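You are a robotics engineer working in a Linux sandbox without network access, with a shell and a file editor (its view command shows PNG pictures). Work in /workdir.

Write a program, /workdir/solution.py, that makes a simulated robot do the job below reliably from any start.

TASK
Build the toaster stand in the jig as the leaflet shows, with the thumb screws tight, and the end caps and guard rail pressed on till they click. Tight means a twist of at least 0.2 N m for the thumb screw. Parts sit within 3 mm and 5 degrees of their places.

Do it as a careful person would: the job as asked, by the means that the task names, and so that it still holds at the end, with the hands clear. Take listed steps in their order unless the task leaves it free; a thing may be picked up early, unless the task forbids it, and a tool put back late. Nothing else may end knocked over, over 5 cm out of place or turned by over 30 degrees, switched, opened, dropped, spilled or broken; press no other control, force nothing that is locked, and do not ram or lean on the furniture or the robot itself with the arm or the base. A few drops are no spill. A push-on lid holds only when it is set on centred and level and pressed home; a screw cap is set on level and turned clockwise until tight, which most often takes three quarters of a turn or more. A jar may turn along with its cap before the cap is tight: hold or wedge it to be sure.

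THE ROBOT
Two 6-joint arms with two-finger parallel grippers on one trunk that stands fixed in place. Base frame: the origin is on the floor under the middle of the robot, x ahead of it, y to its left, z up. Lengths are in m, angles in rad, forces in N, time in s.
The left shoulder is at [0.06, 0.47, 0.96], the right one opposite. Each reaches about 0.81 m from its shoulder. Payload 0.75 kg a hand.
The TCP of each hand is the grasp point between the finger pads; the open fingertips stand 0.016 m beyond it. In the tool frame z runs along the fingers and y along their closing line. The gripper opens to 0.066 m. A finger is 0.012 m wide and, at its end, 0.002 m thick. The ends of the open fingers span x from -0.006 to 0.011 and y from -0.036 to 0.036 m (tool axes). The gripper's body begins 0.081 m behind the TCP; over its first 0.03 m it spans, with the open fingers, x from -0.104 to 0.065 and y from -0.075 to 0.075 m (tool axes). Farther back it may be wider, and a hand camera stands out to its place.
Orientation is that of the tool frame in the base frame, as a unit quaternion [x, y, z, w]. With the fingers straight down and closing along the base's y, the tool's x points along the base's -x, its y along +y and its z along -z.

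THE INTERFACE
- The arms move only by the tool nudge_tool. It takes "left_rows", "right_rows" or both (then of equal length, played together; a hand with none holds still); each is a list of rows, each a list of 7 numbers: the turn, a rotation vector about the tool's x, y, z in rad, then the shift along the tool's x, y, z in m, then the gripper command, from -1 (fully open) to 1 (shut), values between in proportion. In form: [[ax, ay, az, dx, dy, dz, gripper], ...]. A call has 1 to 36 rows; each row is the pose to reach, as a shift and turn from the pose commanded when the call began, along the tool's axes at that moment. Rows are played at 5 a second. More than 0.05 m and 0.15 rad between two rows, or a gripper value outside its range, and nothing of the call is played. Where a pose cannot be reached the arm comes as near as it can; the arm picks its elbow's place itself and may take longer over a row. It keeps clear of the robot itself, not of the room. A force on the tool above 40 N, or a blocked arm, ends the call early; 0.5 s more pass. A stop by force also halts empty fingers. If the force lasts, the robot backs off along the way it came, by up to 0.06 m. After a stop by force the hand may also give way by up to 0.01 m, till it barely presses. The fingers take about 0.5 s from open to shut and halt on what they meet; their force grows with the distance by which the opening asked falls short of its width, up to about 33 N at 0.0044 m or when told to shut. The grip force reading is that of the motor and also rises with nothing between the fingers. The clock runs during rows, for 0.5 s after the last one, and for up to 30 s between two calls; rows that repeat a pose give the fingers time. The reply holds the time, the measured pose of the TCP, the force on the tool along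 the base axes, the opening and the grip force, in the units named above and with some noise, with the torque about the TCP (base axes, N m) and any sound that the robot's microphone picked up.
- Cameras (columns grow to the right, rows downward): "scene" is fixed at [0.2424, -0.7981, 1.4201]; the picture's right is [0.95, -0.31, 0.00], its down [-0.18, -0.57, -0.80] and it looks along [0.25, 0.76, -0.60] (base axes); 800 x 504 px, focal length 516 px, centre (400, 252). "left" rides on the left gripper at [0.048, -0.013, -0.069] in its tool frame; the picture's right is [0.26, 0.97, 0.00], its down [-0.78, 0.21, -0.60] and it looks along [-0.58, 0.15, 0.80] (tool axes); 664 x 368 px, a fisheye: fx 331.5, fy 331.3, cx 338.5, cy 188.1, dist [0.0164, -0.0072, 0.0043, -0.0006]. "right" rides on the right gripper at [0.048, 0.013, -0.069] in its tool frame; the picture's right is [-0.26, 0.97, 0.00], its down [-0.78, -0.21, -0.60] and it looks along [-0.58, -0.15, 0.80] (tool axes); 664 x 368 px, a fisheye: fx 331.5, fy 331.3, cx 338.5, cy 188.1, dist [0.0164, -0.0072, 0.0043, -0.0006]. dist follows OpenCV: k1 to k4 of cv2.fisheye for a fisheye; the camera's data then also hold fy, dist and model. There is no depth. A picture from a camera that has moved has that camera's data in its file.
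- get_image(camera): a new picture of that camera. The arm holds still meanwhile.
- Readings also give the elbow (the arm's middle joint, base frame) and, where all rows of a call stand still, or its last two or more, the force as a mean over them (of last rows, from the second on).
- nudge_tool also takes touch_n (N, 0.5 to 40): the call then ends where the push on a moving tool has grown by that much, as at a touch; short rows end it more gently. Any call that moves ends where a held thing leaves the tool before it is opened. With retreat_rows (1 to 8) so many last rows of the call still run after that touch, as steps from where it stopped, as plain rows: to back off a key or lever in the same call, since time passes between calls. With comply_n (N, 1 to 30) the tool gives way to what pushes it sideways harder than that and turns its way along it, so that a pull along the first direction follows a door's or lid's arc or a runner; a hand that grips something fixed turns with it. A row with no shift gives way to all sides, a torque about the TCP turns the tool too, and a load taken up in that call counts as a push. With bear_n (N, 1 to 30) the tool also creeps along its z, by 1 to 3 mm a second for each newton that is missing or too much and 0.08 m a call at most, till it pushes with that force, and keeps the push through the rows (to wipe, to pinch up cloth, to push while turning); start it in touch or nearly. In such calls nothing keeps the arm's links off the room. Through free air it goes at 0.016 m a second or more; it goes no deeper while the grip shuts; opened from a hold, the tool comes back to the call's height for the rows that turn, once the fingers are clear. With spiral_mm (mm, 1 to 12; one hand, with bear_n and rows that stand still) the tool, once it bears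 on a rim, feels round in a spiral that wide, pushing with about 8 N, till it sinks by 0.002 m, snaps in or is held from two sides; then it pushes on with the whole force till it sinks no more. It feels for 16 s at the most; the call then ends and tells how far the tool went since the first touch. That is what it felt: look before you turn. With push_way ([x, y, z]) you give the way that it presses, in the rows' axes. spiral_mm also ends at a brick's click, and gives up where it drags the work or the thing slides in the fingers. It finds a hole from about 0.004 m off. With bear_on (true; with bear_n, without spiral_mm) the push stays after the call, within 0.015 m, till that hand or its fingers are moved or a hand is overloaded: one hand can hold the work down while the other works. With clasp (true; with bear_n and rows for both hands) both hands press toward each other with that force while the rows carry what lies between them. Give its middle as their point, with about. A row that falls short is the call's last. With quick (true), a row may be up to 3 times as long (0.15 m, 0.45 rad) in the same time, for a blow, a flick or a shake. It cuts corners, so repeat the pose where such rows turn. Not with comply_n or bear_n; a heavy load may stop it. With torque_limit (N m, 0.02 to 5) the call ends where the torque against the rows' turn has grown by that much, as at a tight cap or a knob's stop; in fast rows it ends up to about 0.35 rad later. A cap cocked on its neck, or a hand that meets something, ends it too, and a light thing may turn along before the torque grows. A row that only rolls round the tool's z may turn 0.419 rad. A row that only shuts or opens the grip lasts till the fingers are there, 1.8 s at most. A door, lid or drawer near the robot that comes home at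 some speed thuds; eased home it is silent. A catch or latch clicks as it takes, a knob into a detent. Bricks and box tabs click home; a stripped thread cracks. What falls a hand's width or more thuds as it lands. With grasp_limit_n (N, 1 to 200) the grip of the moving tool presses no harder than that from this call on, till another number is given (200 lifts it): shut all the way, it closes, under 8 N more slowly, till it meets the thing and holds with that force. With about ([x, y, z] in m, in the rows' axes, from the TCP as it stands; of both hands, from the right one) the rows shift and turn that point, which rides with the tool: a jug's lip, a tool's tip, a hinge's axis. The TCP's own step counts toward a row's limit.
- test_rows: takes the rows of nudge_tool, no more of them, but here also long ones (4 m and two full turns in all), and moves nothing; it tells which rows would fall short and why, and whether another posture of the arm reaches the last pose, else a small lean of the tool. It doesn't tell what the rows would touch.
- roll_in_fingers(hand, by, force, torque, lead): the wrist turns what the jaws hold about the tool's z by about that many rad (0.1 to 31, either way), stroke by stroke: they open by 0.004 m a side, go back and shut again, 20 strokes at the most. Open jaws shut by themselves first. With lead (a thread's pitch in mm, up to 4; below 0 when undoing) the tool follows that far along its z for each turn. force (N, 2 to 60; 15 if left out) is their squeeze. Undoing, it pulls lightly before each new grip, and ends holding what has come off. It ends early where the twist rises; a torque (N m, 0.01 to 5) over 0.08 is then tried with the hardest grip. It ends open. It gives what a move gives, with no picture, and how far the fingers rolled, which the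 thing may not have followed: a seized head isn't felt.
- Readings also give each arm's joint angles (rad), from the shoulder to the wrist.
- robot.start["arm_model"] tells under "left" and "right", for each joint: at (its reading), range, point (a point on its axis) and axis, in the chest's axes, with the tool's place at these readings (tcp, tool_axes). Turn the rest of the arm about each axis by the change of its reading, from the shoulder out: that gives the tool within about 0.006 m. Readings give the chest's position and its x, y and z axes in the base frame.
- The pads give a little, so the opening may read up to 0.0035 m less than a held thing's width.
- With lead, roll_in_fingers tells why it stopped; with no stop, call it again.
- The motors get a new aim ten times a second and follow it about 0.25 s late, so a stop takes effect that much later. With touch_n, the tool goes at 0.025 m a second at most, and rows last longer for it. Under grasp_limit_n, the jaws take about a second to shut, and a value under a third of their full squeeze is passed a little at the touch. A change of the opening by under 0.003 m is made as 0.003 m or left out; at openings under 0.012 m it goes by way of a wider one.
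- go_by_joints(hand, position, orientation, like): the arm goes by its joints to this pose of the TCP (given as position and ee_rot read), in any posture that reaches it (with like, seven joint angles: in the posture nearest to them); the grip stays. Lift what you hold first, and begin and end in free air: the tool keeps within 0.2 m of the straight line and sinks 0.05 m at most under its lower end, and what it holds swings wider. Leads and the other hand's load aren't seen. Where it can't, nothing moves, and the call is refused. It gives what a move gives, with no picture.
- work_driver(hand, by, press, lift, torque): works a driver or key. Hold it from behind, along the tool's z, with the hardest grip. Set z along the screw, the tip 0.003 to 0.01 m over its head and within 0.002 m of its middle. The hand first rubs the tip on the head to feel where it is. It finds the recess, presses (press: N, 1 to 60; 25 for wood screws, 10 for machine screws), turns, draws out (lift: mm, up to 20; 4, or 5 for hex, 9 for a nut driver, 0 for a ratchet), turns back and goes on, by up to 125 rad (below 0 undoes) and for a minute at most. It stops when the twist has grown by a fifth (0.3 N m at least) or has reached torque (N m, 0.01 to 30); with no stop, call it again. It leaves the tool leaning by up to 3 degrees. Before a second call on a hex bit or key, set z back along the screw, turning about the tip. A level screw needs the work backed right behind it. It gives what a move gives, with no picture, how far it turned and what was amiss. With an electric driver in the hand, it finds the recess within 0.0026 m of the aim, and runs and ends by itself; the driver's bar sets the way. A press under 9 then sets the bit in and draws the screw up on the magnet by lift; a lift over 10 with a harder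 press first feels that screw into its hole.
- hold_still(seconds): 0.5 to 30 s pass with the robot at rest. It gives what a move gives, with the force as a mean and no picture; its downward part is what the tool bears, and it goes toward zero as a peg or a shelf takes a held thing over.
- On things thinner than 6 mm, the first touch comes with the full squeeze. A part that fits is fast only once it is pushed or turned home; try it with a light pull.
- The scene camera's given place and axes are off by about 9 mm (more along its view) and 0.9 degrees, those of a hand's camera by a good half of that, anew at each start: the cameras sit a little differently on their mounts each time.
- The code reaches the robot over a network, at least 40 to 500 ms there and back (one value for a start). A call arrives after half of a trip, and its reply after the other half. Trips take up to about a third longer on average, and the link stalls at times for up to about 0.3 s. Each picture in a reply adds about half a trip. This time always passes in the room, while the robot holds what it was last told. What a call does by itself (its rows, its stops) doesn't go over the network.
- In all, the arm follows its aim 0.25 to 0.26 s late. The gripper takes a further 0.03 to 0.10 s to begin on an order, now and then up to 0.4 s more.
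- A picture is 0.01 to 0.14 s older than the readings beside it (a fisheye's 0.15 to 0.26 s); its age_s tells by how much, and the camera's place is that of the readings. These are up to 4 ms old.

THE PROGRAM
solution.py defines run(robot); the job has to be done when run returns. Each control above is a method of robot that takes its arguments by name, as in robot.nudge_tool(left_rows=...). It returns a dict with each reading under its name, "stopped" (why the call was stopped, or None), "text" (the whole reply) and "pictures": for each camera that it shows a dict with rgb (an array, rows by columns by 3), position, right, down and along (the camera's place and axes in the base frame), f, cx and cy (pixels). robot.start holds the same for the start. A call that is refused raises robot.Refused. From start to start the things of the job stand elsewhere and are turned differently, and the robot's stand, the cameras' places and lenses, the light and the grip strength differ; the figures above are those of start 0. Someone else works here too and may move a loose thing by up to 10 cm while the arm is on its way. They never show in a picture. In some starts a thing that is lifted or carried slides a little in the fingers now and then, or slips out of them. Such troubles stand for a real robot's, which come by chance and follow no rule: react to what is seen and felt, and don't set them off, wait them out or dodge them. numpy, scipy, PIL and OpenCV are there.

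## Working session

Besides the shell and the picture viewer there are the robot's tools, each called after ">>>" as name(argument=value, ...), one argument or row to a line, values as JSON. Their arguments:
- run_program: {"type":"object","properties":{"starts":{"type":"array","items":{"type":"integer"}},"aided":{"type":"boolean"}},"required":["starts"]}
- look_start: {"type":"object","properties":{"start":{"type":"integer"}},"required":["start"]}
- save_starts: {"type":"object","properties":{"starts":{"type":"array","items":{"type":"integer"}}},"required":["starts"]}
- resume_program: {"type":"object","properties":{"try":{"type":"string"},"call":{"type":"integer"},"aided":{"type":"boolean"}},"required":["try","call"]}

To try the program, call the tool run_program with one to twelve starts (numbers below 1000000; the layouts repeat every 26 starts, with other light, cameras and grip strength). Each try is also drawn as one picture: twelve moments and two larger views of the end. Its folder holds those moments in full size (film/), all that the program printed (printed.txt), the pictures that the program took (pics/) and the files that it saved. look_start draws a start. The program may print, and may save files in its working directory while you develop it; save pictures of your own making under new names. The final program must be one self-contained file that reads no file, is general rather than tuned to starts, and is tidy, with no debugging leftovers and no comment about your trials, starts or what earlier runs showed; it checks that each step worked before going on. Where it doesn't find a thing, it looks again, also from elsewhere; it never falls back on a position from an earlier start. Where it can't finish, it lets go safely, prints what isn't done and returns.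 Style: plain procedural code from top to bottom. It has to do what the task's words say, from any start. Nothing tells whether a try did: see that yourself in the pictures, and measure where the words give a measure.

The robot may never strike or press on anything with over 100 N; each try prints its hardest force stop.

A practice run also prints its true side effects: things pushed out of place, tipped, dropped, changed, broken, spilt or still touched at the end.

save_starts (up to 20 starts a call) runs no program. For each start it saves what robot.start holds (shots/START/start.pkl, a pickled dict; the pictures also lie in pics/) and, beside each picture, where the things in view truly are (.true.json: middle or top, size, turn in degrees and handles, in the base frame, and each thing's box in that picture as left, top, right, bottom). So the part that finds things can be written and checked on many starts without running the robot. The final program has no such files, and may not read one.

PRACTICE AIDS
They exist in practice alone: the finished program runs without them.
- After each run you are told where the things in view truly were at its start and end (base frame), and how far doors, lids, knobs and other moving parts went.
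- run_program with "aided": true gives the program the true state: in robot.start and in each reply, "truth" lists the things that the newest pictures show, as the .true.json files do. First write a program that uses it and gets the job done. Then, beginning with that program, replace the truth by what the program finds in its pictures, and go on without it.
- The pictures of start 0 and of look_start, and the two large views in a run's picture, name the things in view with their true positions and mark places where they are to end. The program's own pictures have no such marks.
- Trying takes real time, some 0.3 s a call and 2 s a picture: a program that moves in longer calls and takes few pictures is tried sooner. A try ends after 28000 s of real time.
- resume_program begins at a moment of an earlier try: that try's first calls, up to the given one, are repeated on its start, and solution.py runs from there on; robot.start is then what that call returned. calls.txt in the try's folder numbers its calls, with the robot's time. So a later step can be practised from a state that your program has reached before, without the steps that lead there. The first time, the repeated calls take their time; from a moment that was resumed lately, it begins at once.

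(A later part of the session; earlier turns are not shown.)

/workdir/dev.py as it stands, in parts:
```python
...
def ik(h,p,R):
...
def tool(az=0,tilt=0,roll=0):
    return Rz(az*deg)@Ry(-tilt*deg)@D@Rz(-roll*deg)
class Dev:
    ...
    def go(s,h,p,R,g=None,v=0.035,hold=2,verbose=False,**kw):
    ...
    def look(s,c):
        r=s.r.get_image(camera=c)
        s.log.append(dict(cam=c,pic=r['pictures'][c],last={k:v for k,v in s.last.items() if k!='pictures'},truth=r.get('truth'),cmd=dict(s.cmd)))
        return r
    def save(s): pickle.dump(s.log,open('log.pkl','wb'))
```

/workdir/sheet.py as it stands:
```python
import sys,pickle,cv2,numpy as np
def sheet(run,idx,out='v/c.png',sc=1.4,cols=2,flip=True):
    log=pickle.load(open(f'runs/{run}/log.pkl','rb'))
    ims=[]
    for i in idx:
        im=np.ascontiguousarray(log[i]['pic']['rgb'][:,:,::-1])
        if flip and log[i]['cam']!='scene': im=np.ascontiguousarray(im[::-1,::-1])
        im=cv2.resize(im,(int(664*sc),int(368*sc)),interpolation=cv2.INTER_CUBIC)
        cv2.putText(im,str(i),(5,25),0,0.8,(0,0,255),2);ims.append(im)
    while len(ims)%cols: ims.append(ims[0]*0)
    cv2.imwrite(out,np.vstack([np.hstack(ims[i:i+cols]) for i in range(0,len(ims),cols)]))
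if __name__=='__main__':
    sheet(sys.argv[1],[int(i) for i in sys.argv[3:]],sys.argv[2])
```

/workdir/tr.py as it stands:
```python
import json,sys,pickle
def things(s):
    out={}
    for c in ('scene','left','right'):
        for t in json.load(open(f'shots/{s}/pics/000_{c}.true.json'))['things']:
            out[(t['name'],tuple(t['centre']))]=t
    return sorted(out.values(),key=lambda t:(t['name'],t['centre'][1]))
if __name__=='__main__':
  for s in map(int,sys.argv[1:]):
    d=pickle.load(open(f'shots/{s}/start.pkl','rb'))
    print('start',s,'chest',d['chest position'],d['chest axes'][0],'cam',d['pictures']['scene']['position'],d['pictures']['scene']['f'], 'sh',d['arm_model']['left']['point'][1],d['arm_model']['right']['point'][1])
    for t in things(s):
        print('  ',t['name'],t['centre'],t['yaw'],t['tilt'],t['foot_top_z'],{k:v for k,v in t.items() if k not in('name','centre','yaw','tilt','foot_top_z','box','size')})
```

View /workdir/v/c.png

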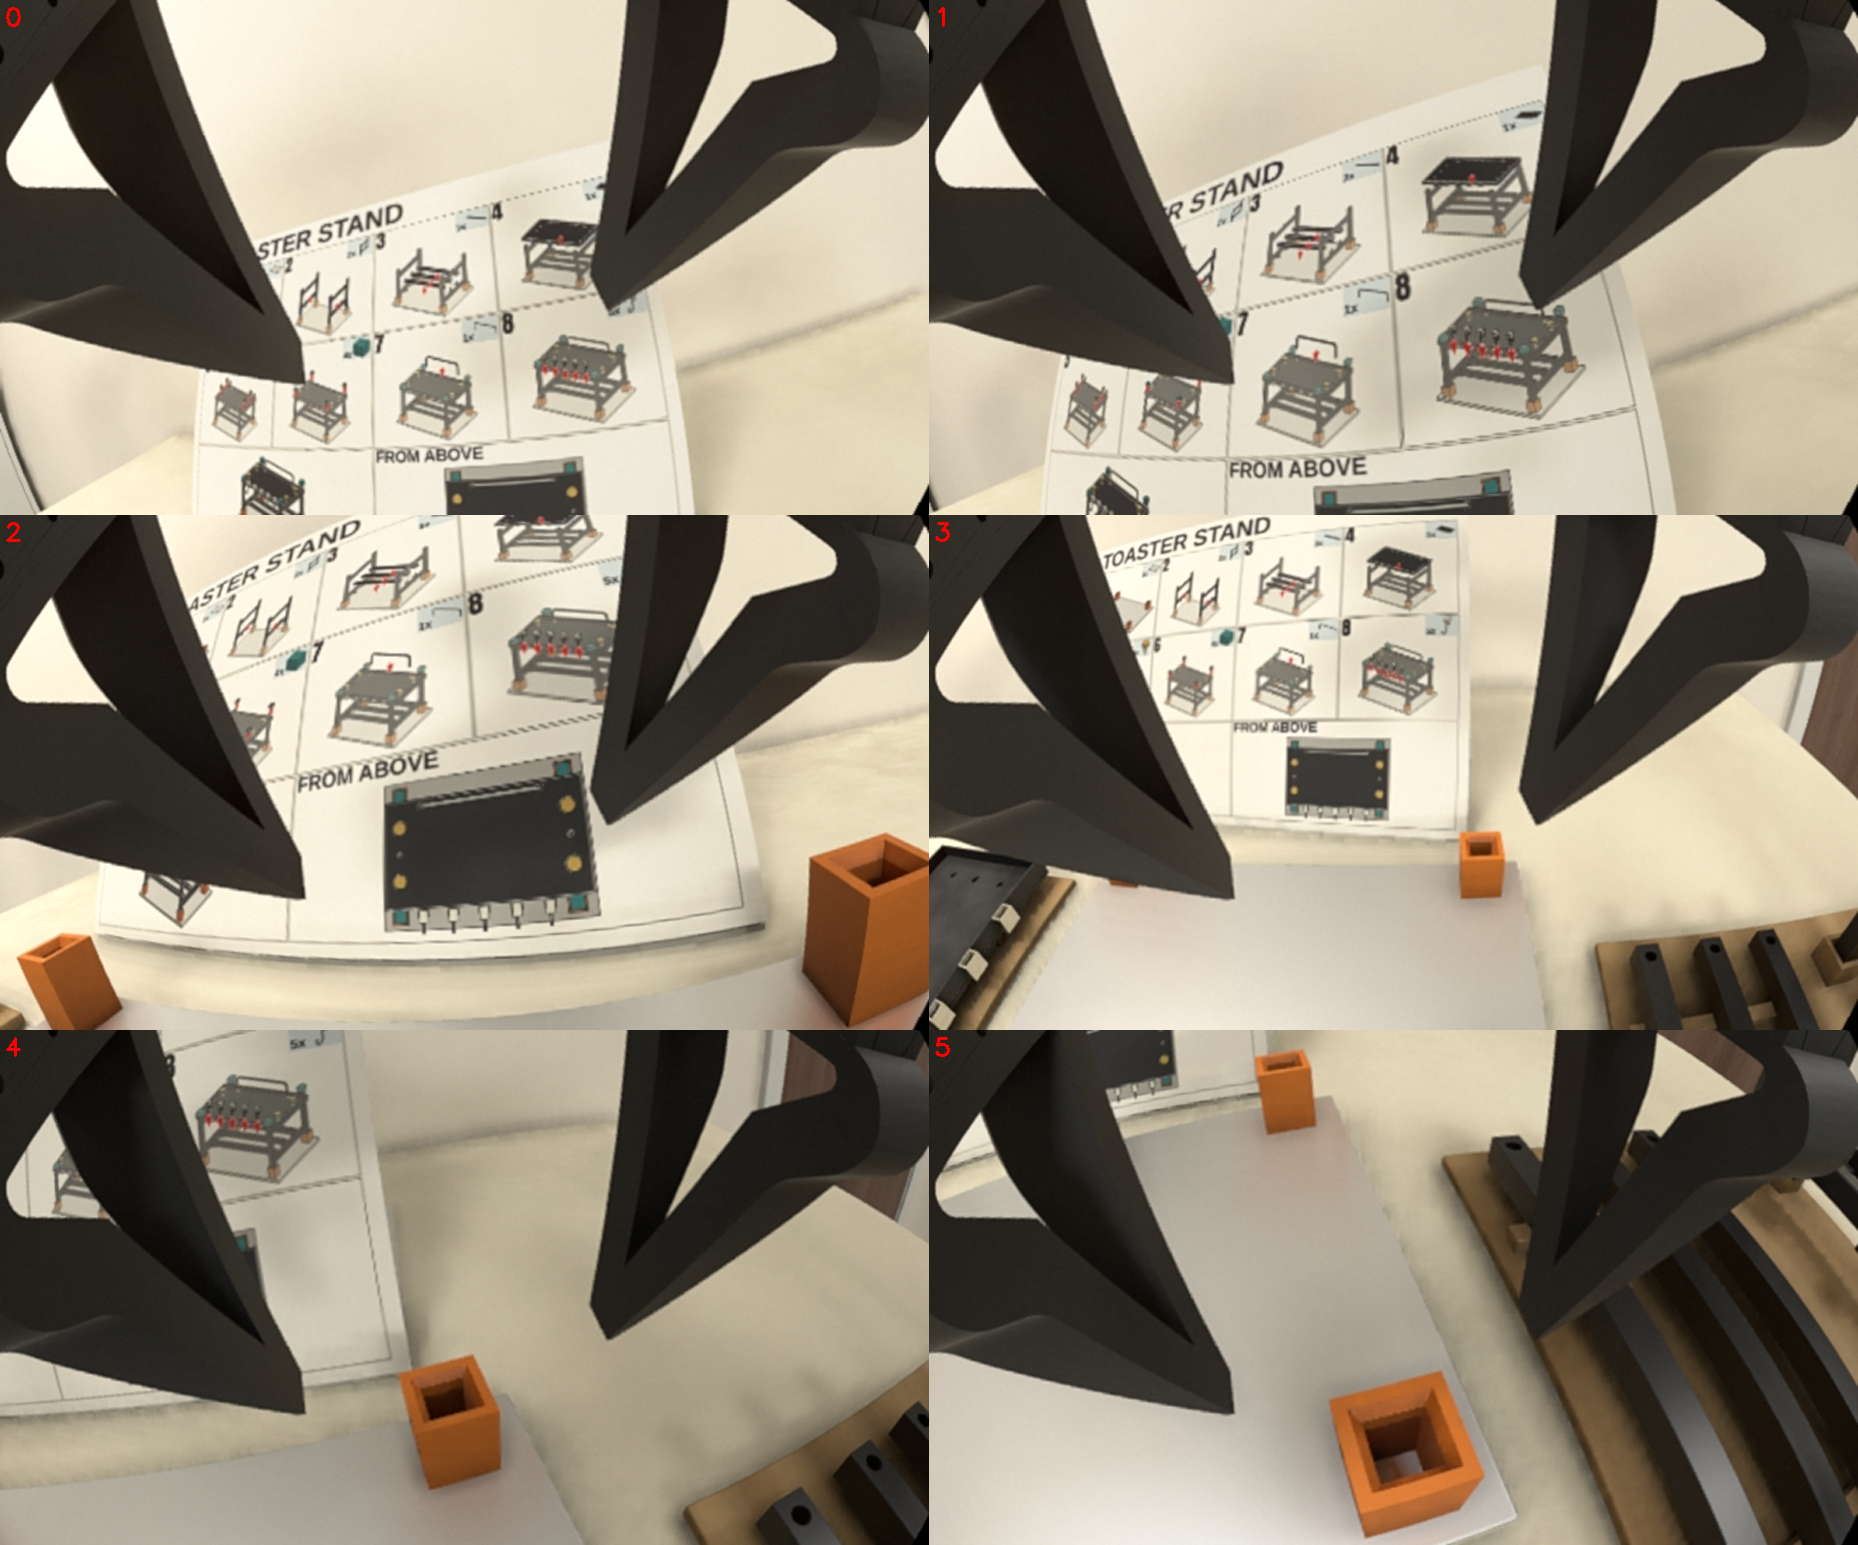

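View /workdir/v/d.png

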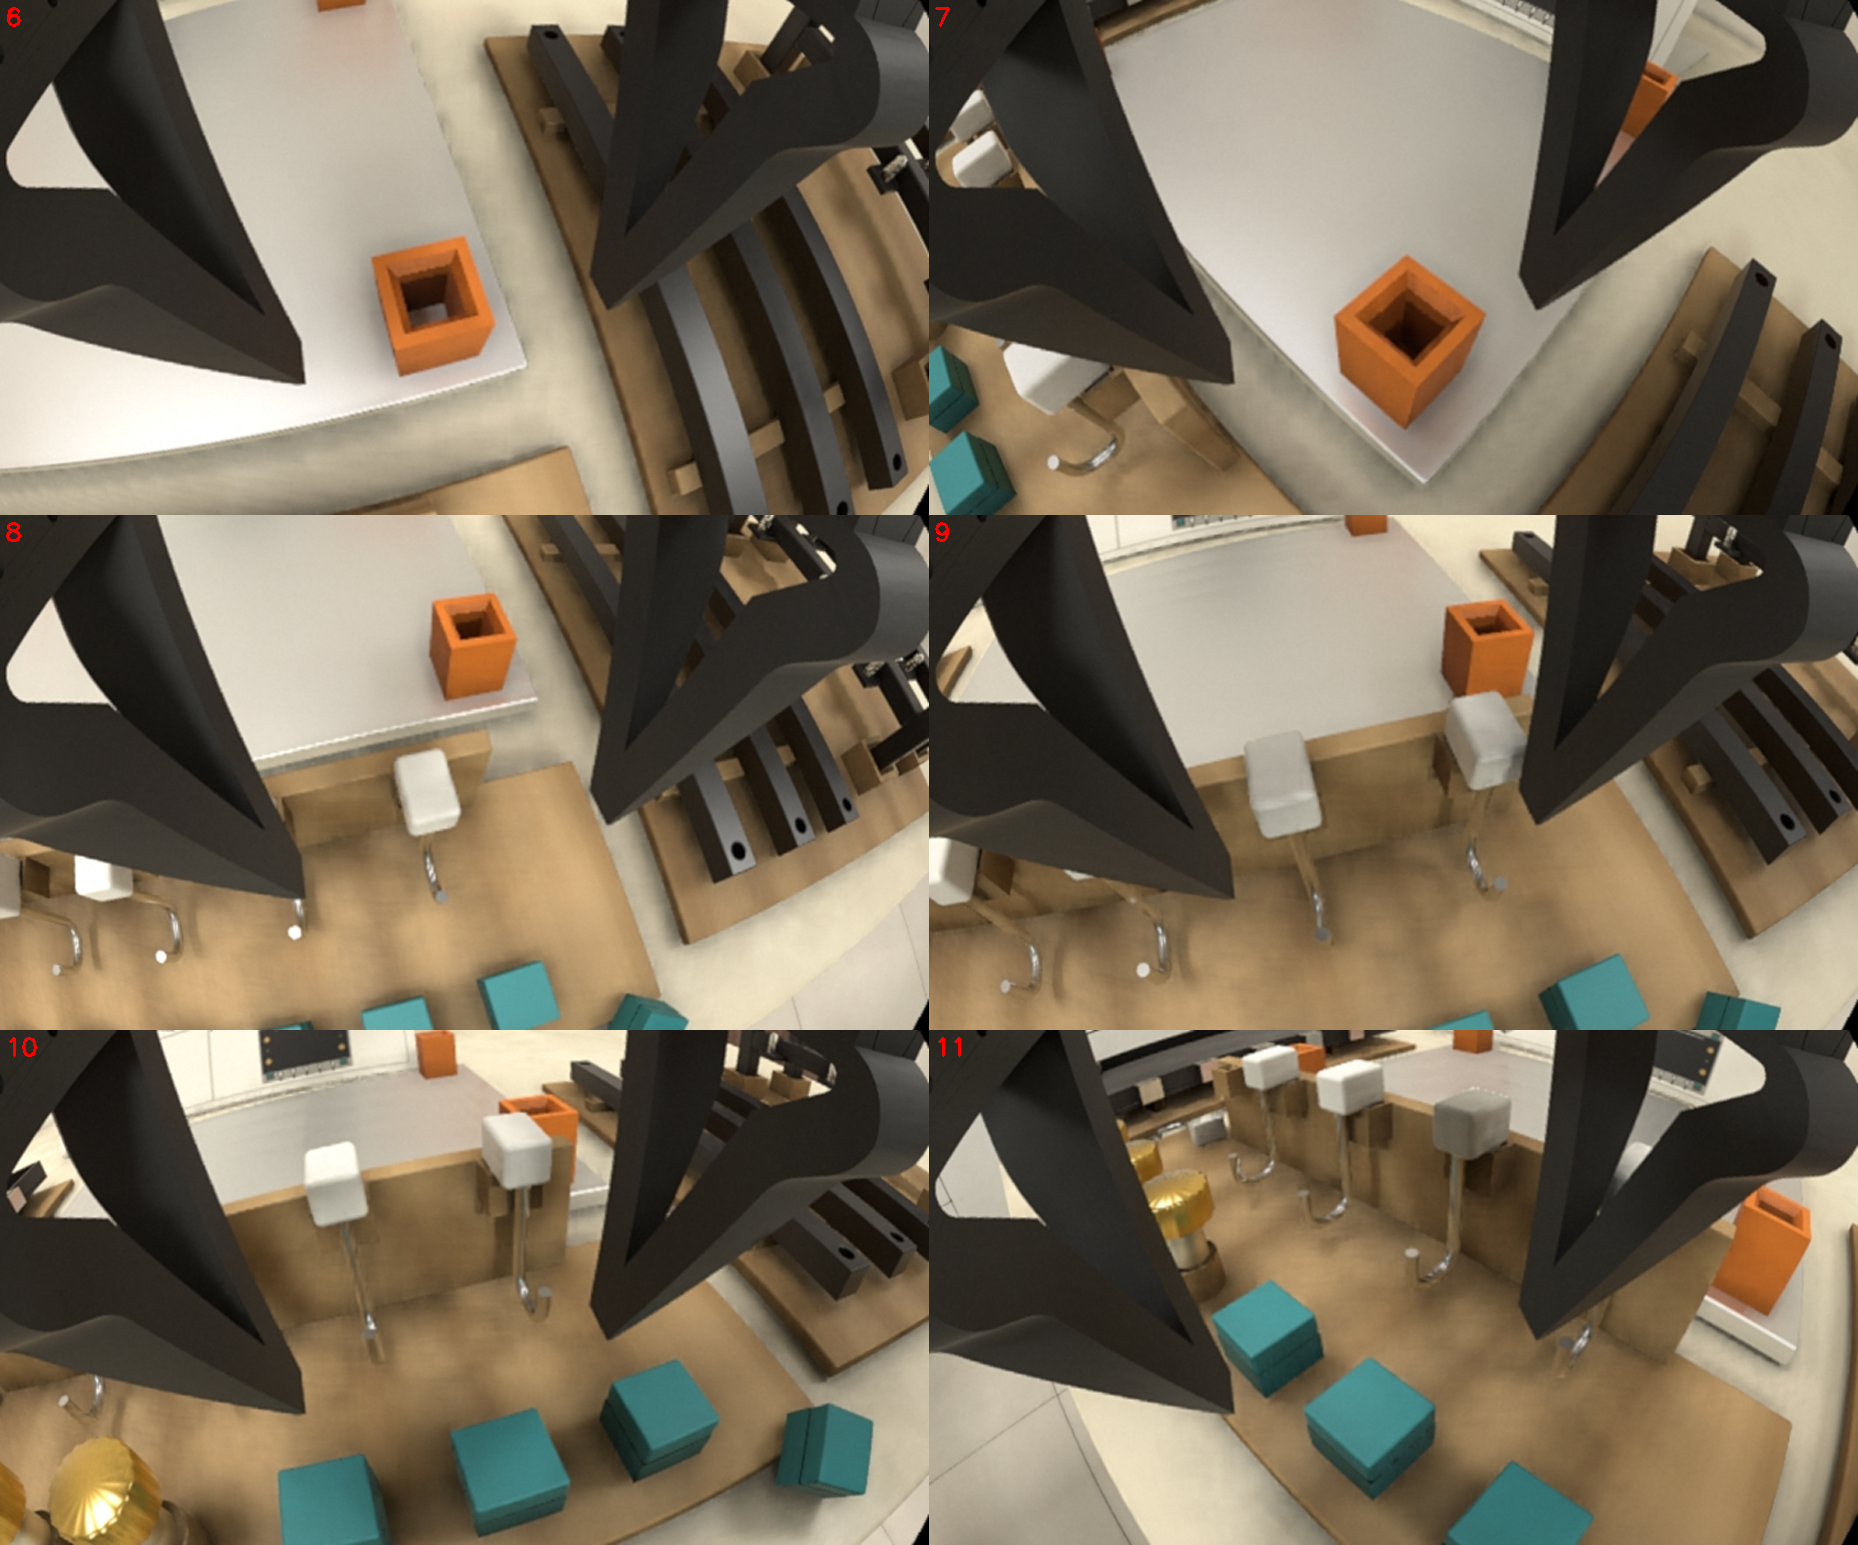

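```bash
cd /workdir; python3 sheet.py 005_start25 v/c.png 16 17 18 19 20 21; python3 sheet.py 005_start25 v/d.png 26 27 28 29 30 31;python3 sheet.py 005_start25 v/e.png 32 33 34 35 36 37
```

```text
(no output)
```

View /workdir/v/c.png

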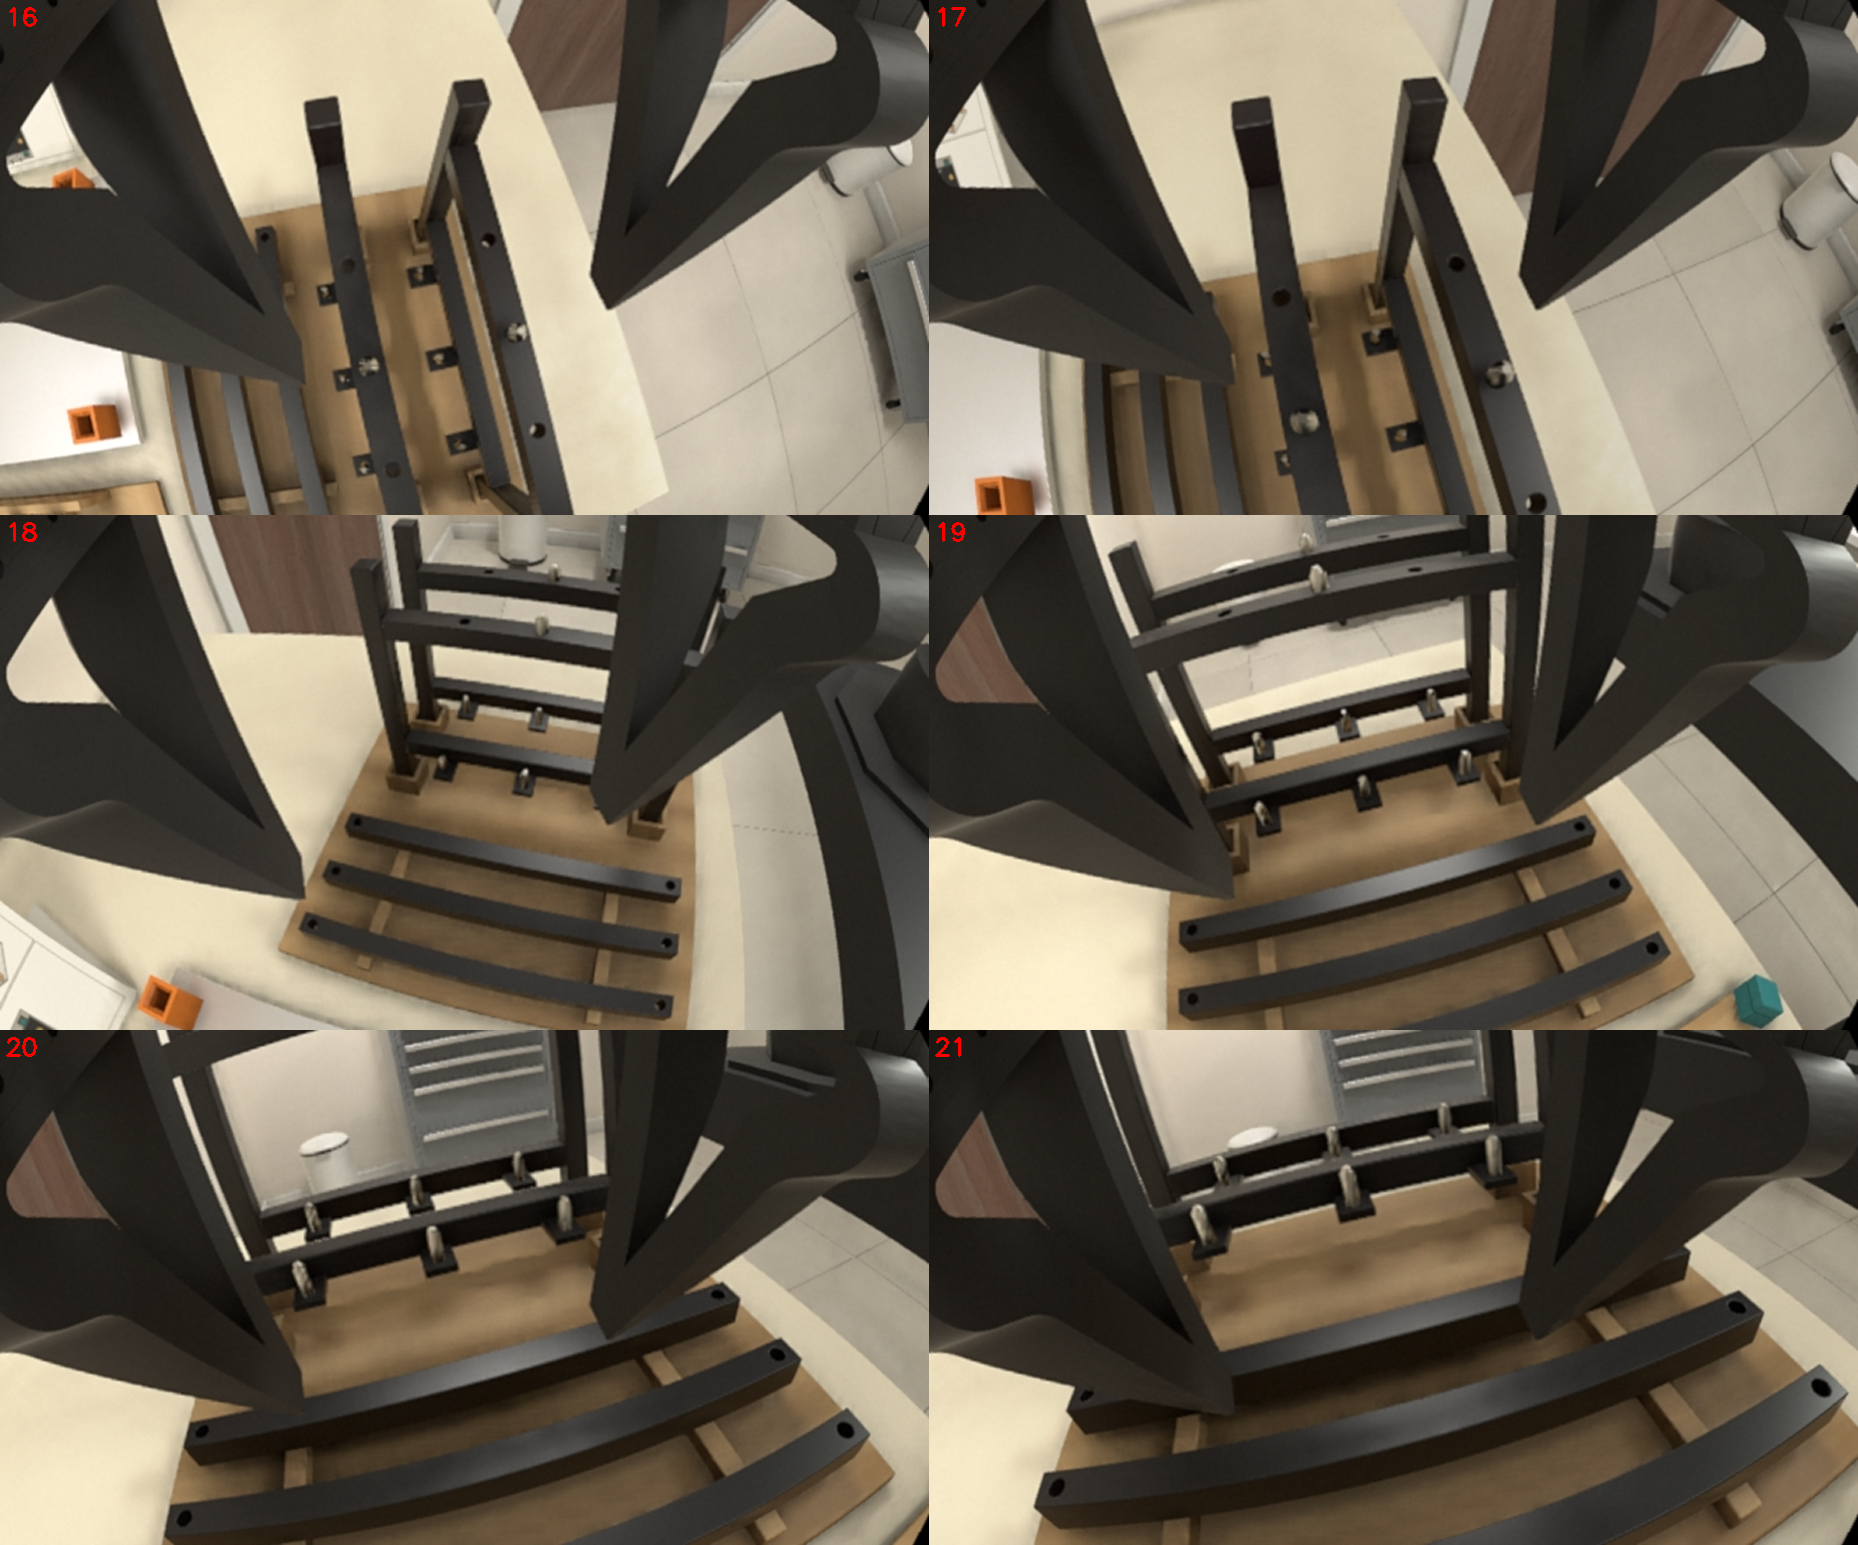

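View /workdir/v/d.png

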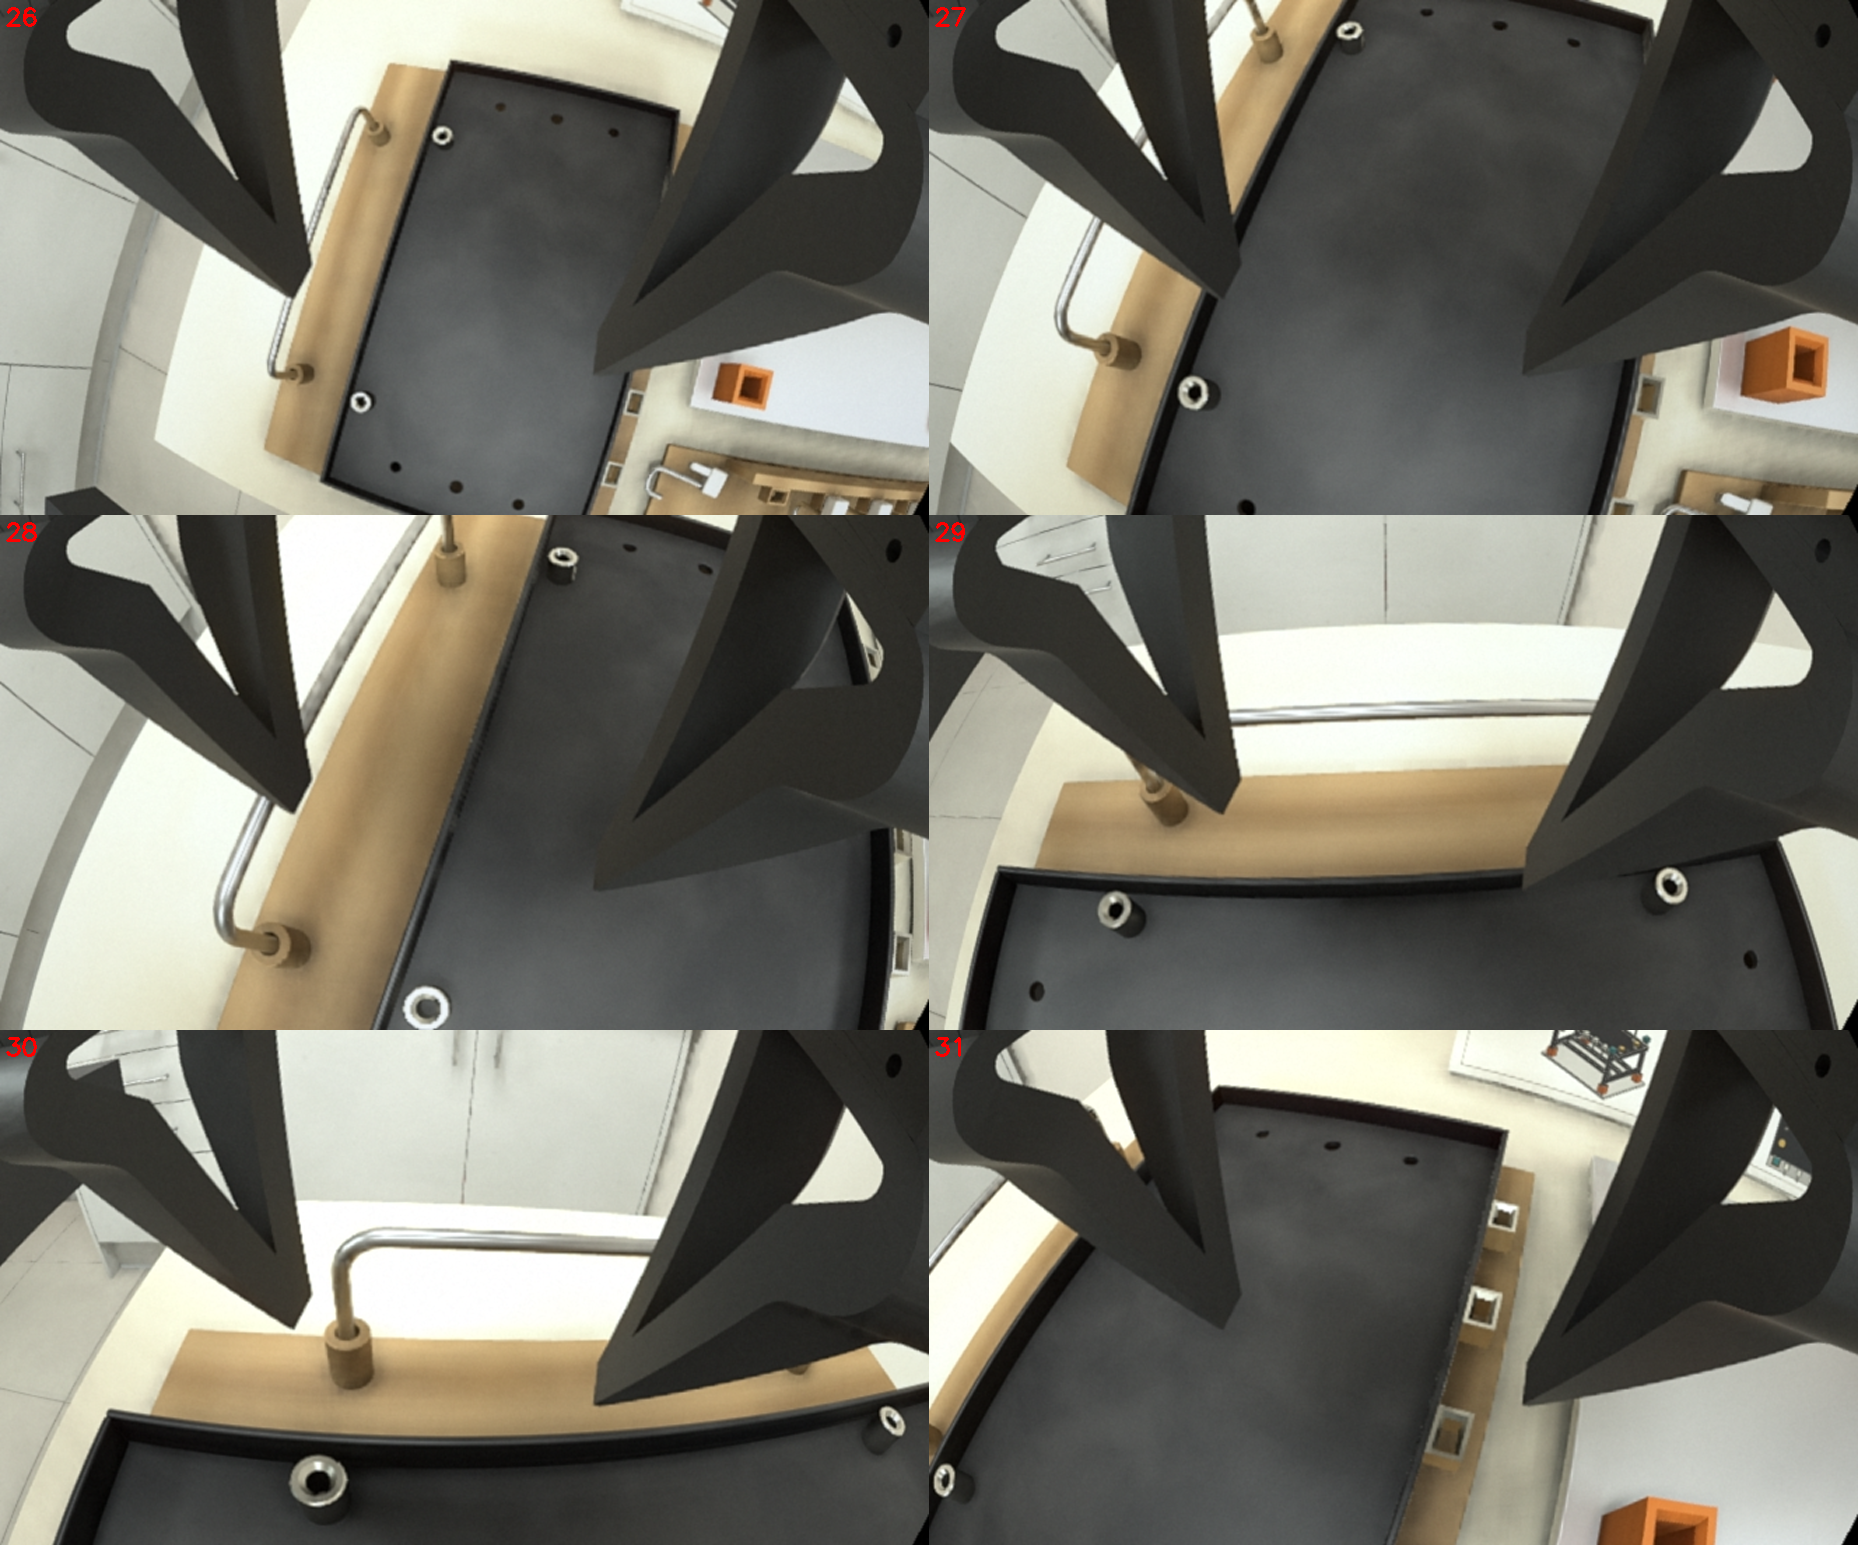

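View /workdir/v/e.png

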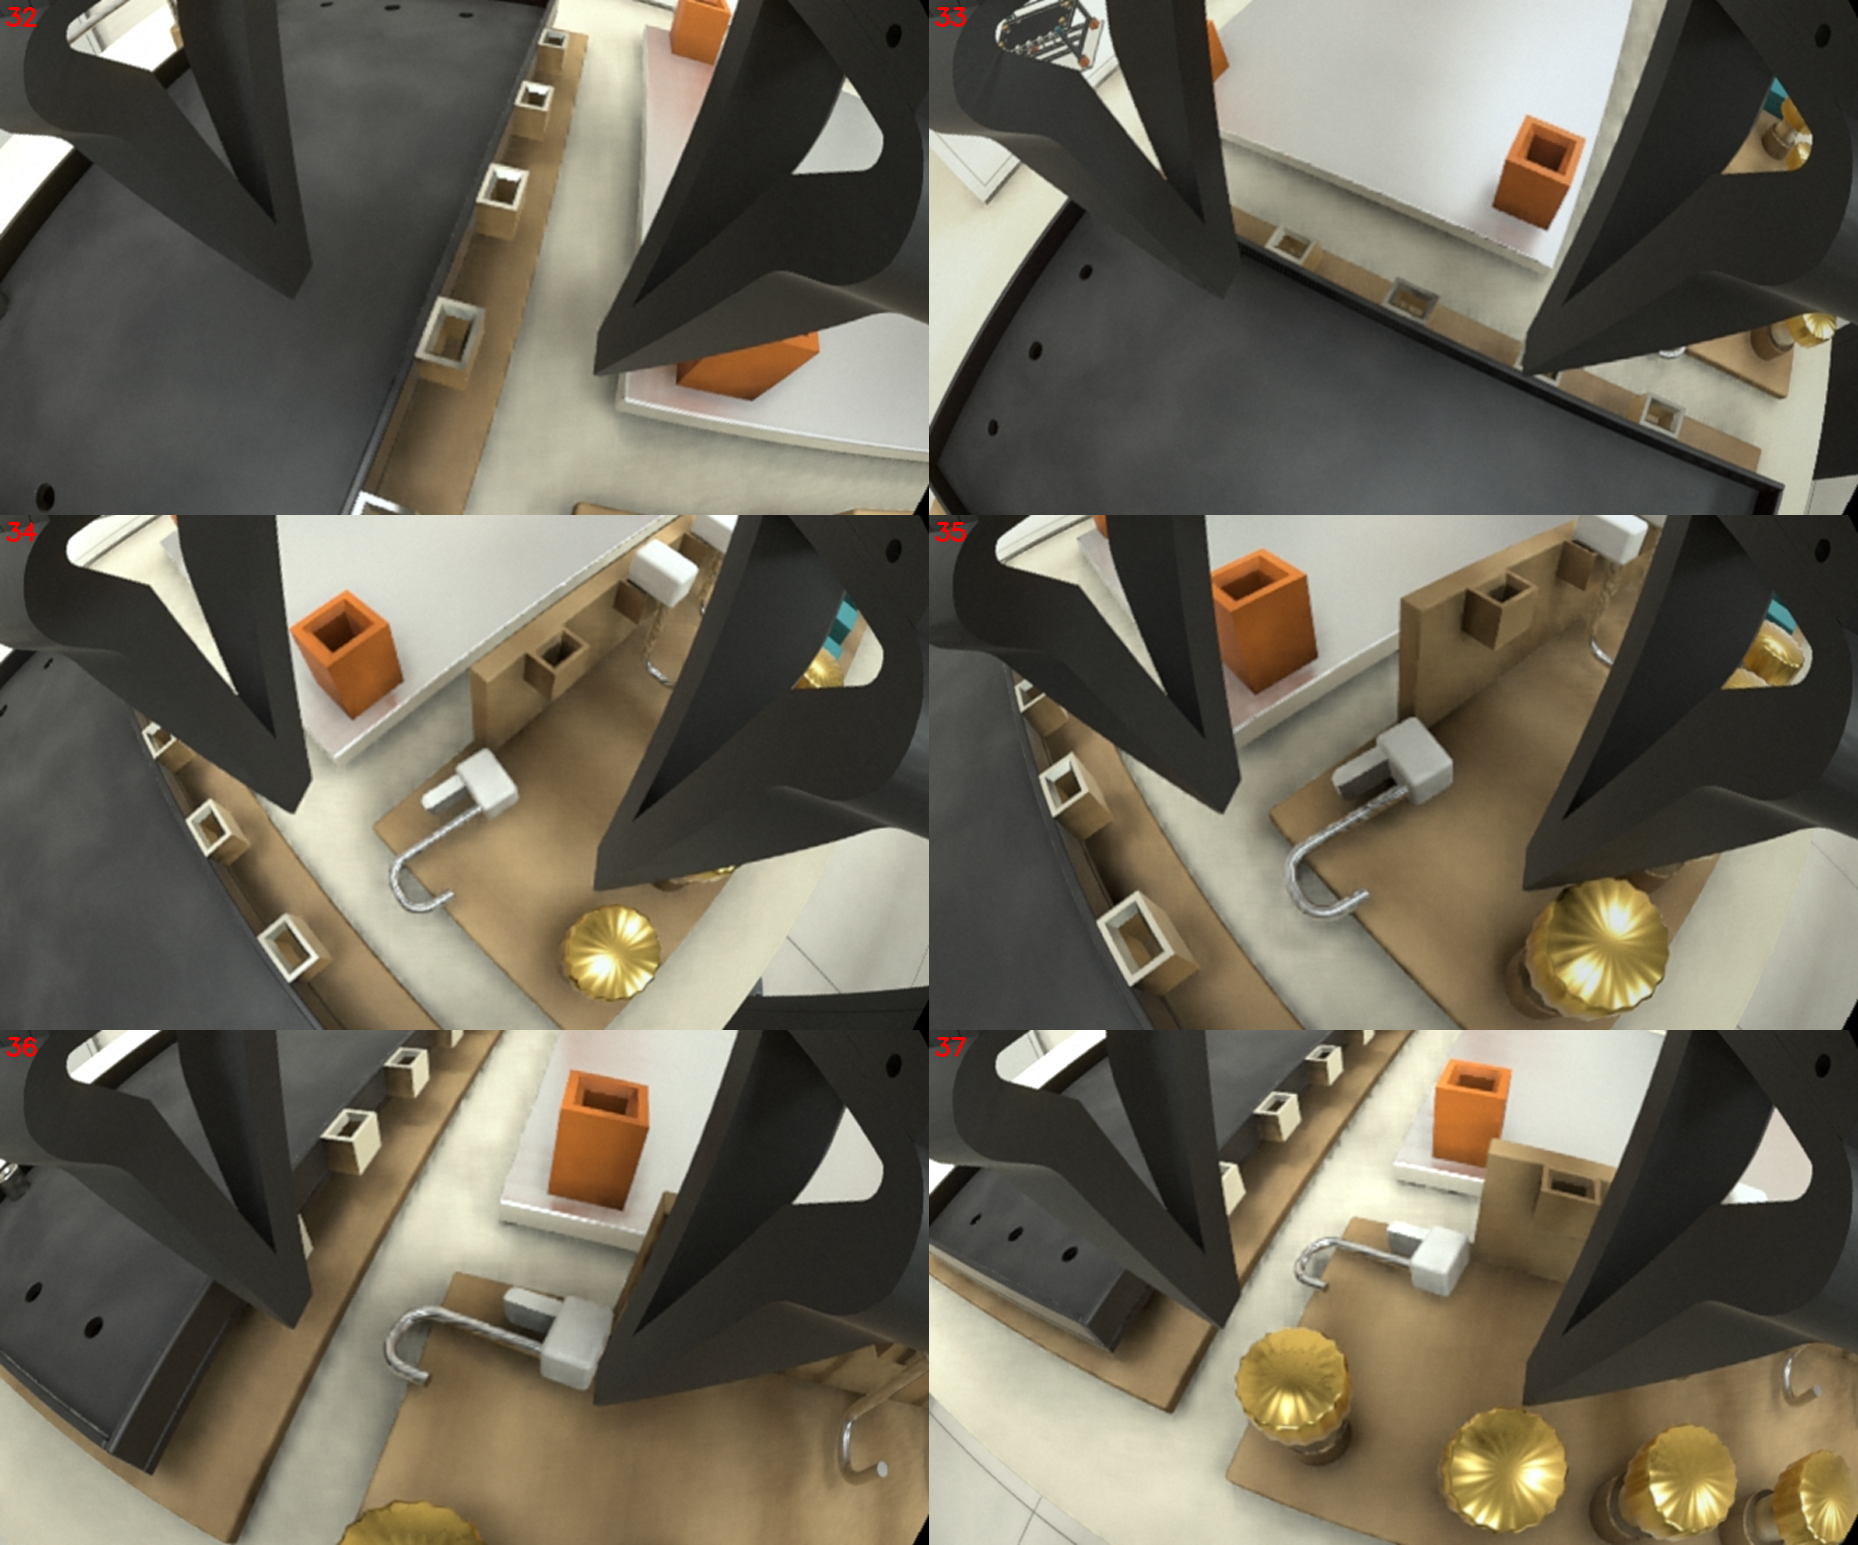

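```bash
cd /workdir
cat > solution.py <<'E'
import sys; sys.path.insert(0,'/workdir')
from dev import *
def run(robot):
    d=Dev(robot)
    def v(h,p,R,g=None):
        if d.go(h,p,R,g,hold=4) is not None: d.look(h)
    L,Rr='left','right'
    d.go(L,[0.3,0.35,1.03],tool())
    d.go(Rr,[0.33,-0.2,1.08],tool())
    d.go(Rr,[0.6,-0.3,1.15],tool(0,80))
    d.go(L,[0.6,0.3,1.15],tool(0,80))
    for g in (-1,-0.5,0,0.4,1):
        v(Rr,[0.6,-0.3,1.15],tool(0,80),g)
    for g in (-1,-0.5,0,0.4,1):
        v(L,[0.6,0.3,1.15],tool(0,80),g)
    d.go(Rr,[0.35,-0.3,1.1],tool(0,0),-1)
    d.go(Rr,[0.36,-0.13,0.95],tool(0,0),-1)
    d.go(L,[0.4,0.3,1.1],tool(-45,50),-1)
    d.go(L,[0.36,0.13,1.02],tool(-90,55),-1)
    for r in (0,45,90,135,-45,-90):
        d.go(Rr,[0.36,-0.13,0.95],tool(r,0),-1)
        d.look(L); d.look('scene')
    d.go(Rr,[0.36,-0.13,0.95],tool(0,0),1)
    d.look(L)
    d.go(Rr,[0.36,-0.13,0.95],tool(90,0),1)
    d.look(L)
    d.go(Rr,[0.5,-0.2,1.0],tool(30,50),1)
    d.look(L); d.look('scene')
    d.save()
E
```

```text
(no output)
```

>>> run_program(
  starts=[13],
  aided=true,
)

```text
start 13: the program ran to its end; ended at 69 s after 53 calls; force stops 0; side effects: none; picture: runs/006_start13/film.png
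truly, at the start (base frame, m): assembly jig middle [0.553, -0.09, 0.764], turned -90.0 degrees; side frame middle [0.468, -0.46, 0.851], turned 90.0 degrees; side frame middle [0.468, -0.525, 0.851], turned 90.0 degrees; cross brace middle [0.517, -0.276, 0.747], turned -1.0 degrees; cross brace middle [0.468, -0.362, 0.764], turned 0.0 degrees; cross brace middle [0.468, -0.406, 0.764], turned 0.0 degrees; steel shelf middle [0.473, 0.222, 0.77], turned 0.0 degrees; utensil hook middle [0.36, -0.005, 0.754], turned -153.0 degrees; utensil hook middle [0.368, -0.04, 0.784], turned -90.0 degrees; utensil hook middle [0.367, -0.085, 0.754], turned 79.0 degrees; utensil hook middle [0.363, -0.139, 0.754], turned -88.0 degrees; utensil hook middle [0.35, -0.254, 0.754], turned 111.0 degrees; guard rail middle [0.473, 0.365, 0.781], turned 0.0 degrees; thumb screw middle [0.347, 0.071, 0.758], turned -97.0 degrees; end cap middle [0.311, -0.122, 0.758], turned -90.0 degrees; thumb screw middle [0.288, 0.043, 0.756], turned 117.0 degrees
truly, at the end (base frame, m): assembly jig middle [0.553, -0.09, 0.764], turned -90.0 degrees; side frame middle [0.468, -0.46, 0.851], turned 90.0 degrees; side frame middle [0.468, -0.525, 0.851], turned 90.0 degrees; cross brace middle [0.517, -0.276, 0.747], turned -1.0 degrees; cross brace middle [0.468, -0.362, 0.764], turned 0.0 degrees; cross brace middle [0.468, -0.406, 0.764], turned 0.0 degrees; steel shelf middle [0.473, 0.222, 0.77], turned 0.0 degrees; utensil hook middle [0.36, -0.005, 0.754], turned -153.0 degrees; utensil hook middle [0.368, -0.04, 0.784], turned -90.0 degrees; utensil hook middle [0.367, -0.085, 0.754], turned 79.0 degrees; utensil hook middle [0.363, -0.139, 0.754], turned -88.0 degrees; utensil hook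 middle [0.35, -0.254, 0.754], turned 111.0 degrees; guard rail middle [0.473, 0.365, 0.781], turned 0.0 degrees; thumb screw middle [0.347, 0.071, 0.758], turned -97.0 degrees; end cap middle [0.311, -0.122, 0.758], turned -90.0 degrees; thumb screw middle [0.288, 0.043, 0.756], turned 117.0 degrees
ne []
right go [ 0.6  -0.3   1.15] err mm [-1.4  0.   0.4] deg [ 0.47  0.39 -0.2 ] F [-5.2, -0.8, -0.4] open 0.05 None []
right go [ 0.6  -0.3   1.15] err mm [-1.3  0.1  0.7] deg [ 0.47  0.3  -0.2 ] F [-3.3, -1.8, 1.9] open 0.033 None []
right go [ 0.6  -0.3   1.15] err mm [-1.2 -0.1  0.8] deg [ 0.54  0.07 -0.29] F [-2.7, -0.1, 1.7] open 0.02 None []
right go [ 0.6  -0.3   1.15] err mm [-1.1  0.   1.1] deg [ 0.56 -0.02 -0.13] F [-4.1, -1.3, 0.3] open 0.0 None []
left go [0.6  0.3  1.15] err mm [-2.1  1.6 -1.5] deg [-0.6   0.39 -0.35] F [-6.3, 2.0, 0.5] open 0.066 None []
left go [0.6  0.3  1.15] err mm [-1.9  1.5 -1.3] deg [-0.6   0.3  -0.35] F [-7.5, 2.6, -1.2] open 0.05 None []
left go [0.6  0.3  1.15] err mm [-1.9  1.4 -0.7] deg [-0.67  0.14 -0.27] F [-3.0, 2.1, 1.7] open 0.033 None []
left go [0.6  0.3  1.15] err mm [-1.9  1.4 -2.2] deg [-0.67  0.71 -0.27] F [-4.9, 1.8, -1.1] open 0.02 None []
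left go [0.6  0.3  1.15] err mm [-1.8  1.4 -2.2] deg [-0.67  0.71 -0.27] F [-5.4, 3.4, -1.9] open 0.0 None []
right go [ 0.35 -0.3   1.1 ] err mm [-1.3 -0.2  0.2] deg [ 0.11 -0.23  0.11] F [-3.0, -0.7, -3.0] open 0.066 None []
right go [ 0.36 -0.13  0.95] err mm [-3.6 -2.2  0.7] deg [-0.23  0.34  0.23] F [-7.4, -8.2, -0.8] open 0.066 None []
left go [0.4 0.3 1.1] err mm [ 1.1  1.  -1.2] deg [-0.74  0.39  0.11] F [8.4, -4.1, 1.3] open 0.066 None []
left go [0.36 0.13 1.02] err mm [-1.1  2.7 -0.2] deg [-0.27 -0.18  0.37] F [-6.8, 3.5, -0.5] open 0.066 None []
right go [ 0.36 -0.13  0.95] err mm [-2.6 -1.4  1. ] deg [-0.11  0.23  0.23] F [-5.8, -7.0, 0.3] open 0.066 None []
right go [ 0.36 -0.13  0.95] err mm [-1.3  0.1  1.4] deg [ 0.11  0.04 -0.23] F [-2.2, -2.5, 1.0] open 0.066 None []
right go [ 0.36 -0.13  0.95] err mm [-1.1  0.   1.3] deg [ 0.    0.16 -0.4 ] F [-0.9, -2.6, 1.5] open 0.066 None []
right go [ 0.36 -0.13  0.95] err mm [-0.8  0.   1.1] deg [ 0.    0.   -0.39] F [1.8, 3.1, 1.9] open 0.066 None []
right go [ 0.36 -0.13  0.95] err mm [ 0.  -0.1  1.1] deg [-0.11  0.04 -0.18] F [1.6, 2.3, 1.9] open 0.066 None []
right go [ 0.36 -0.13  0.95] err mm [ 0.7 -0.1  0.8] deg [0.   0.   0.32] F [2.4, 2.5, 2.6] open 0.066 None []
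right go [ 0.36 -0.13  0.95] err mm [ 0.4 -0.4  0.8] deg [-0.11  0.   -0.46] F [-2.2, -2.4, 0.0] open 0.0 None []
right go [ 0.36 -0.13  0.95] err mm [ 0.3 -0.1  0.7] deg [-0.08  0.08 -0.65] F [-2.8, -2.7, 0.0] open 0.0 None []
right go [ 0.5 -0.2  1. ] err mm [ 0.1  1.1 -5.6] deg [-0.3   0.88  0.02] F [9.5, 6.7, -0.6] open 0.0 None []
```

```bash
cd /workdir; python3 -c "
from sheet import *
sheet('006_start13',[0,2,4,5,7,9],'v/c.png',1.2,2,False)
sheet('006_start13',[10,14,16,18,20,21,23,24],'v/d.png',1.2,2,True)
"
```

```text
(no output)
```

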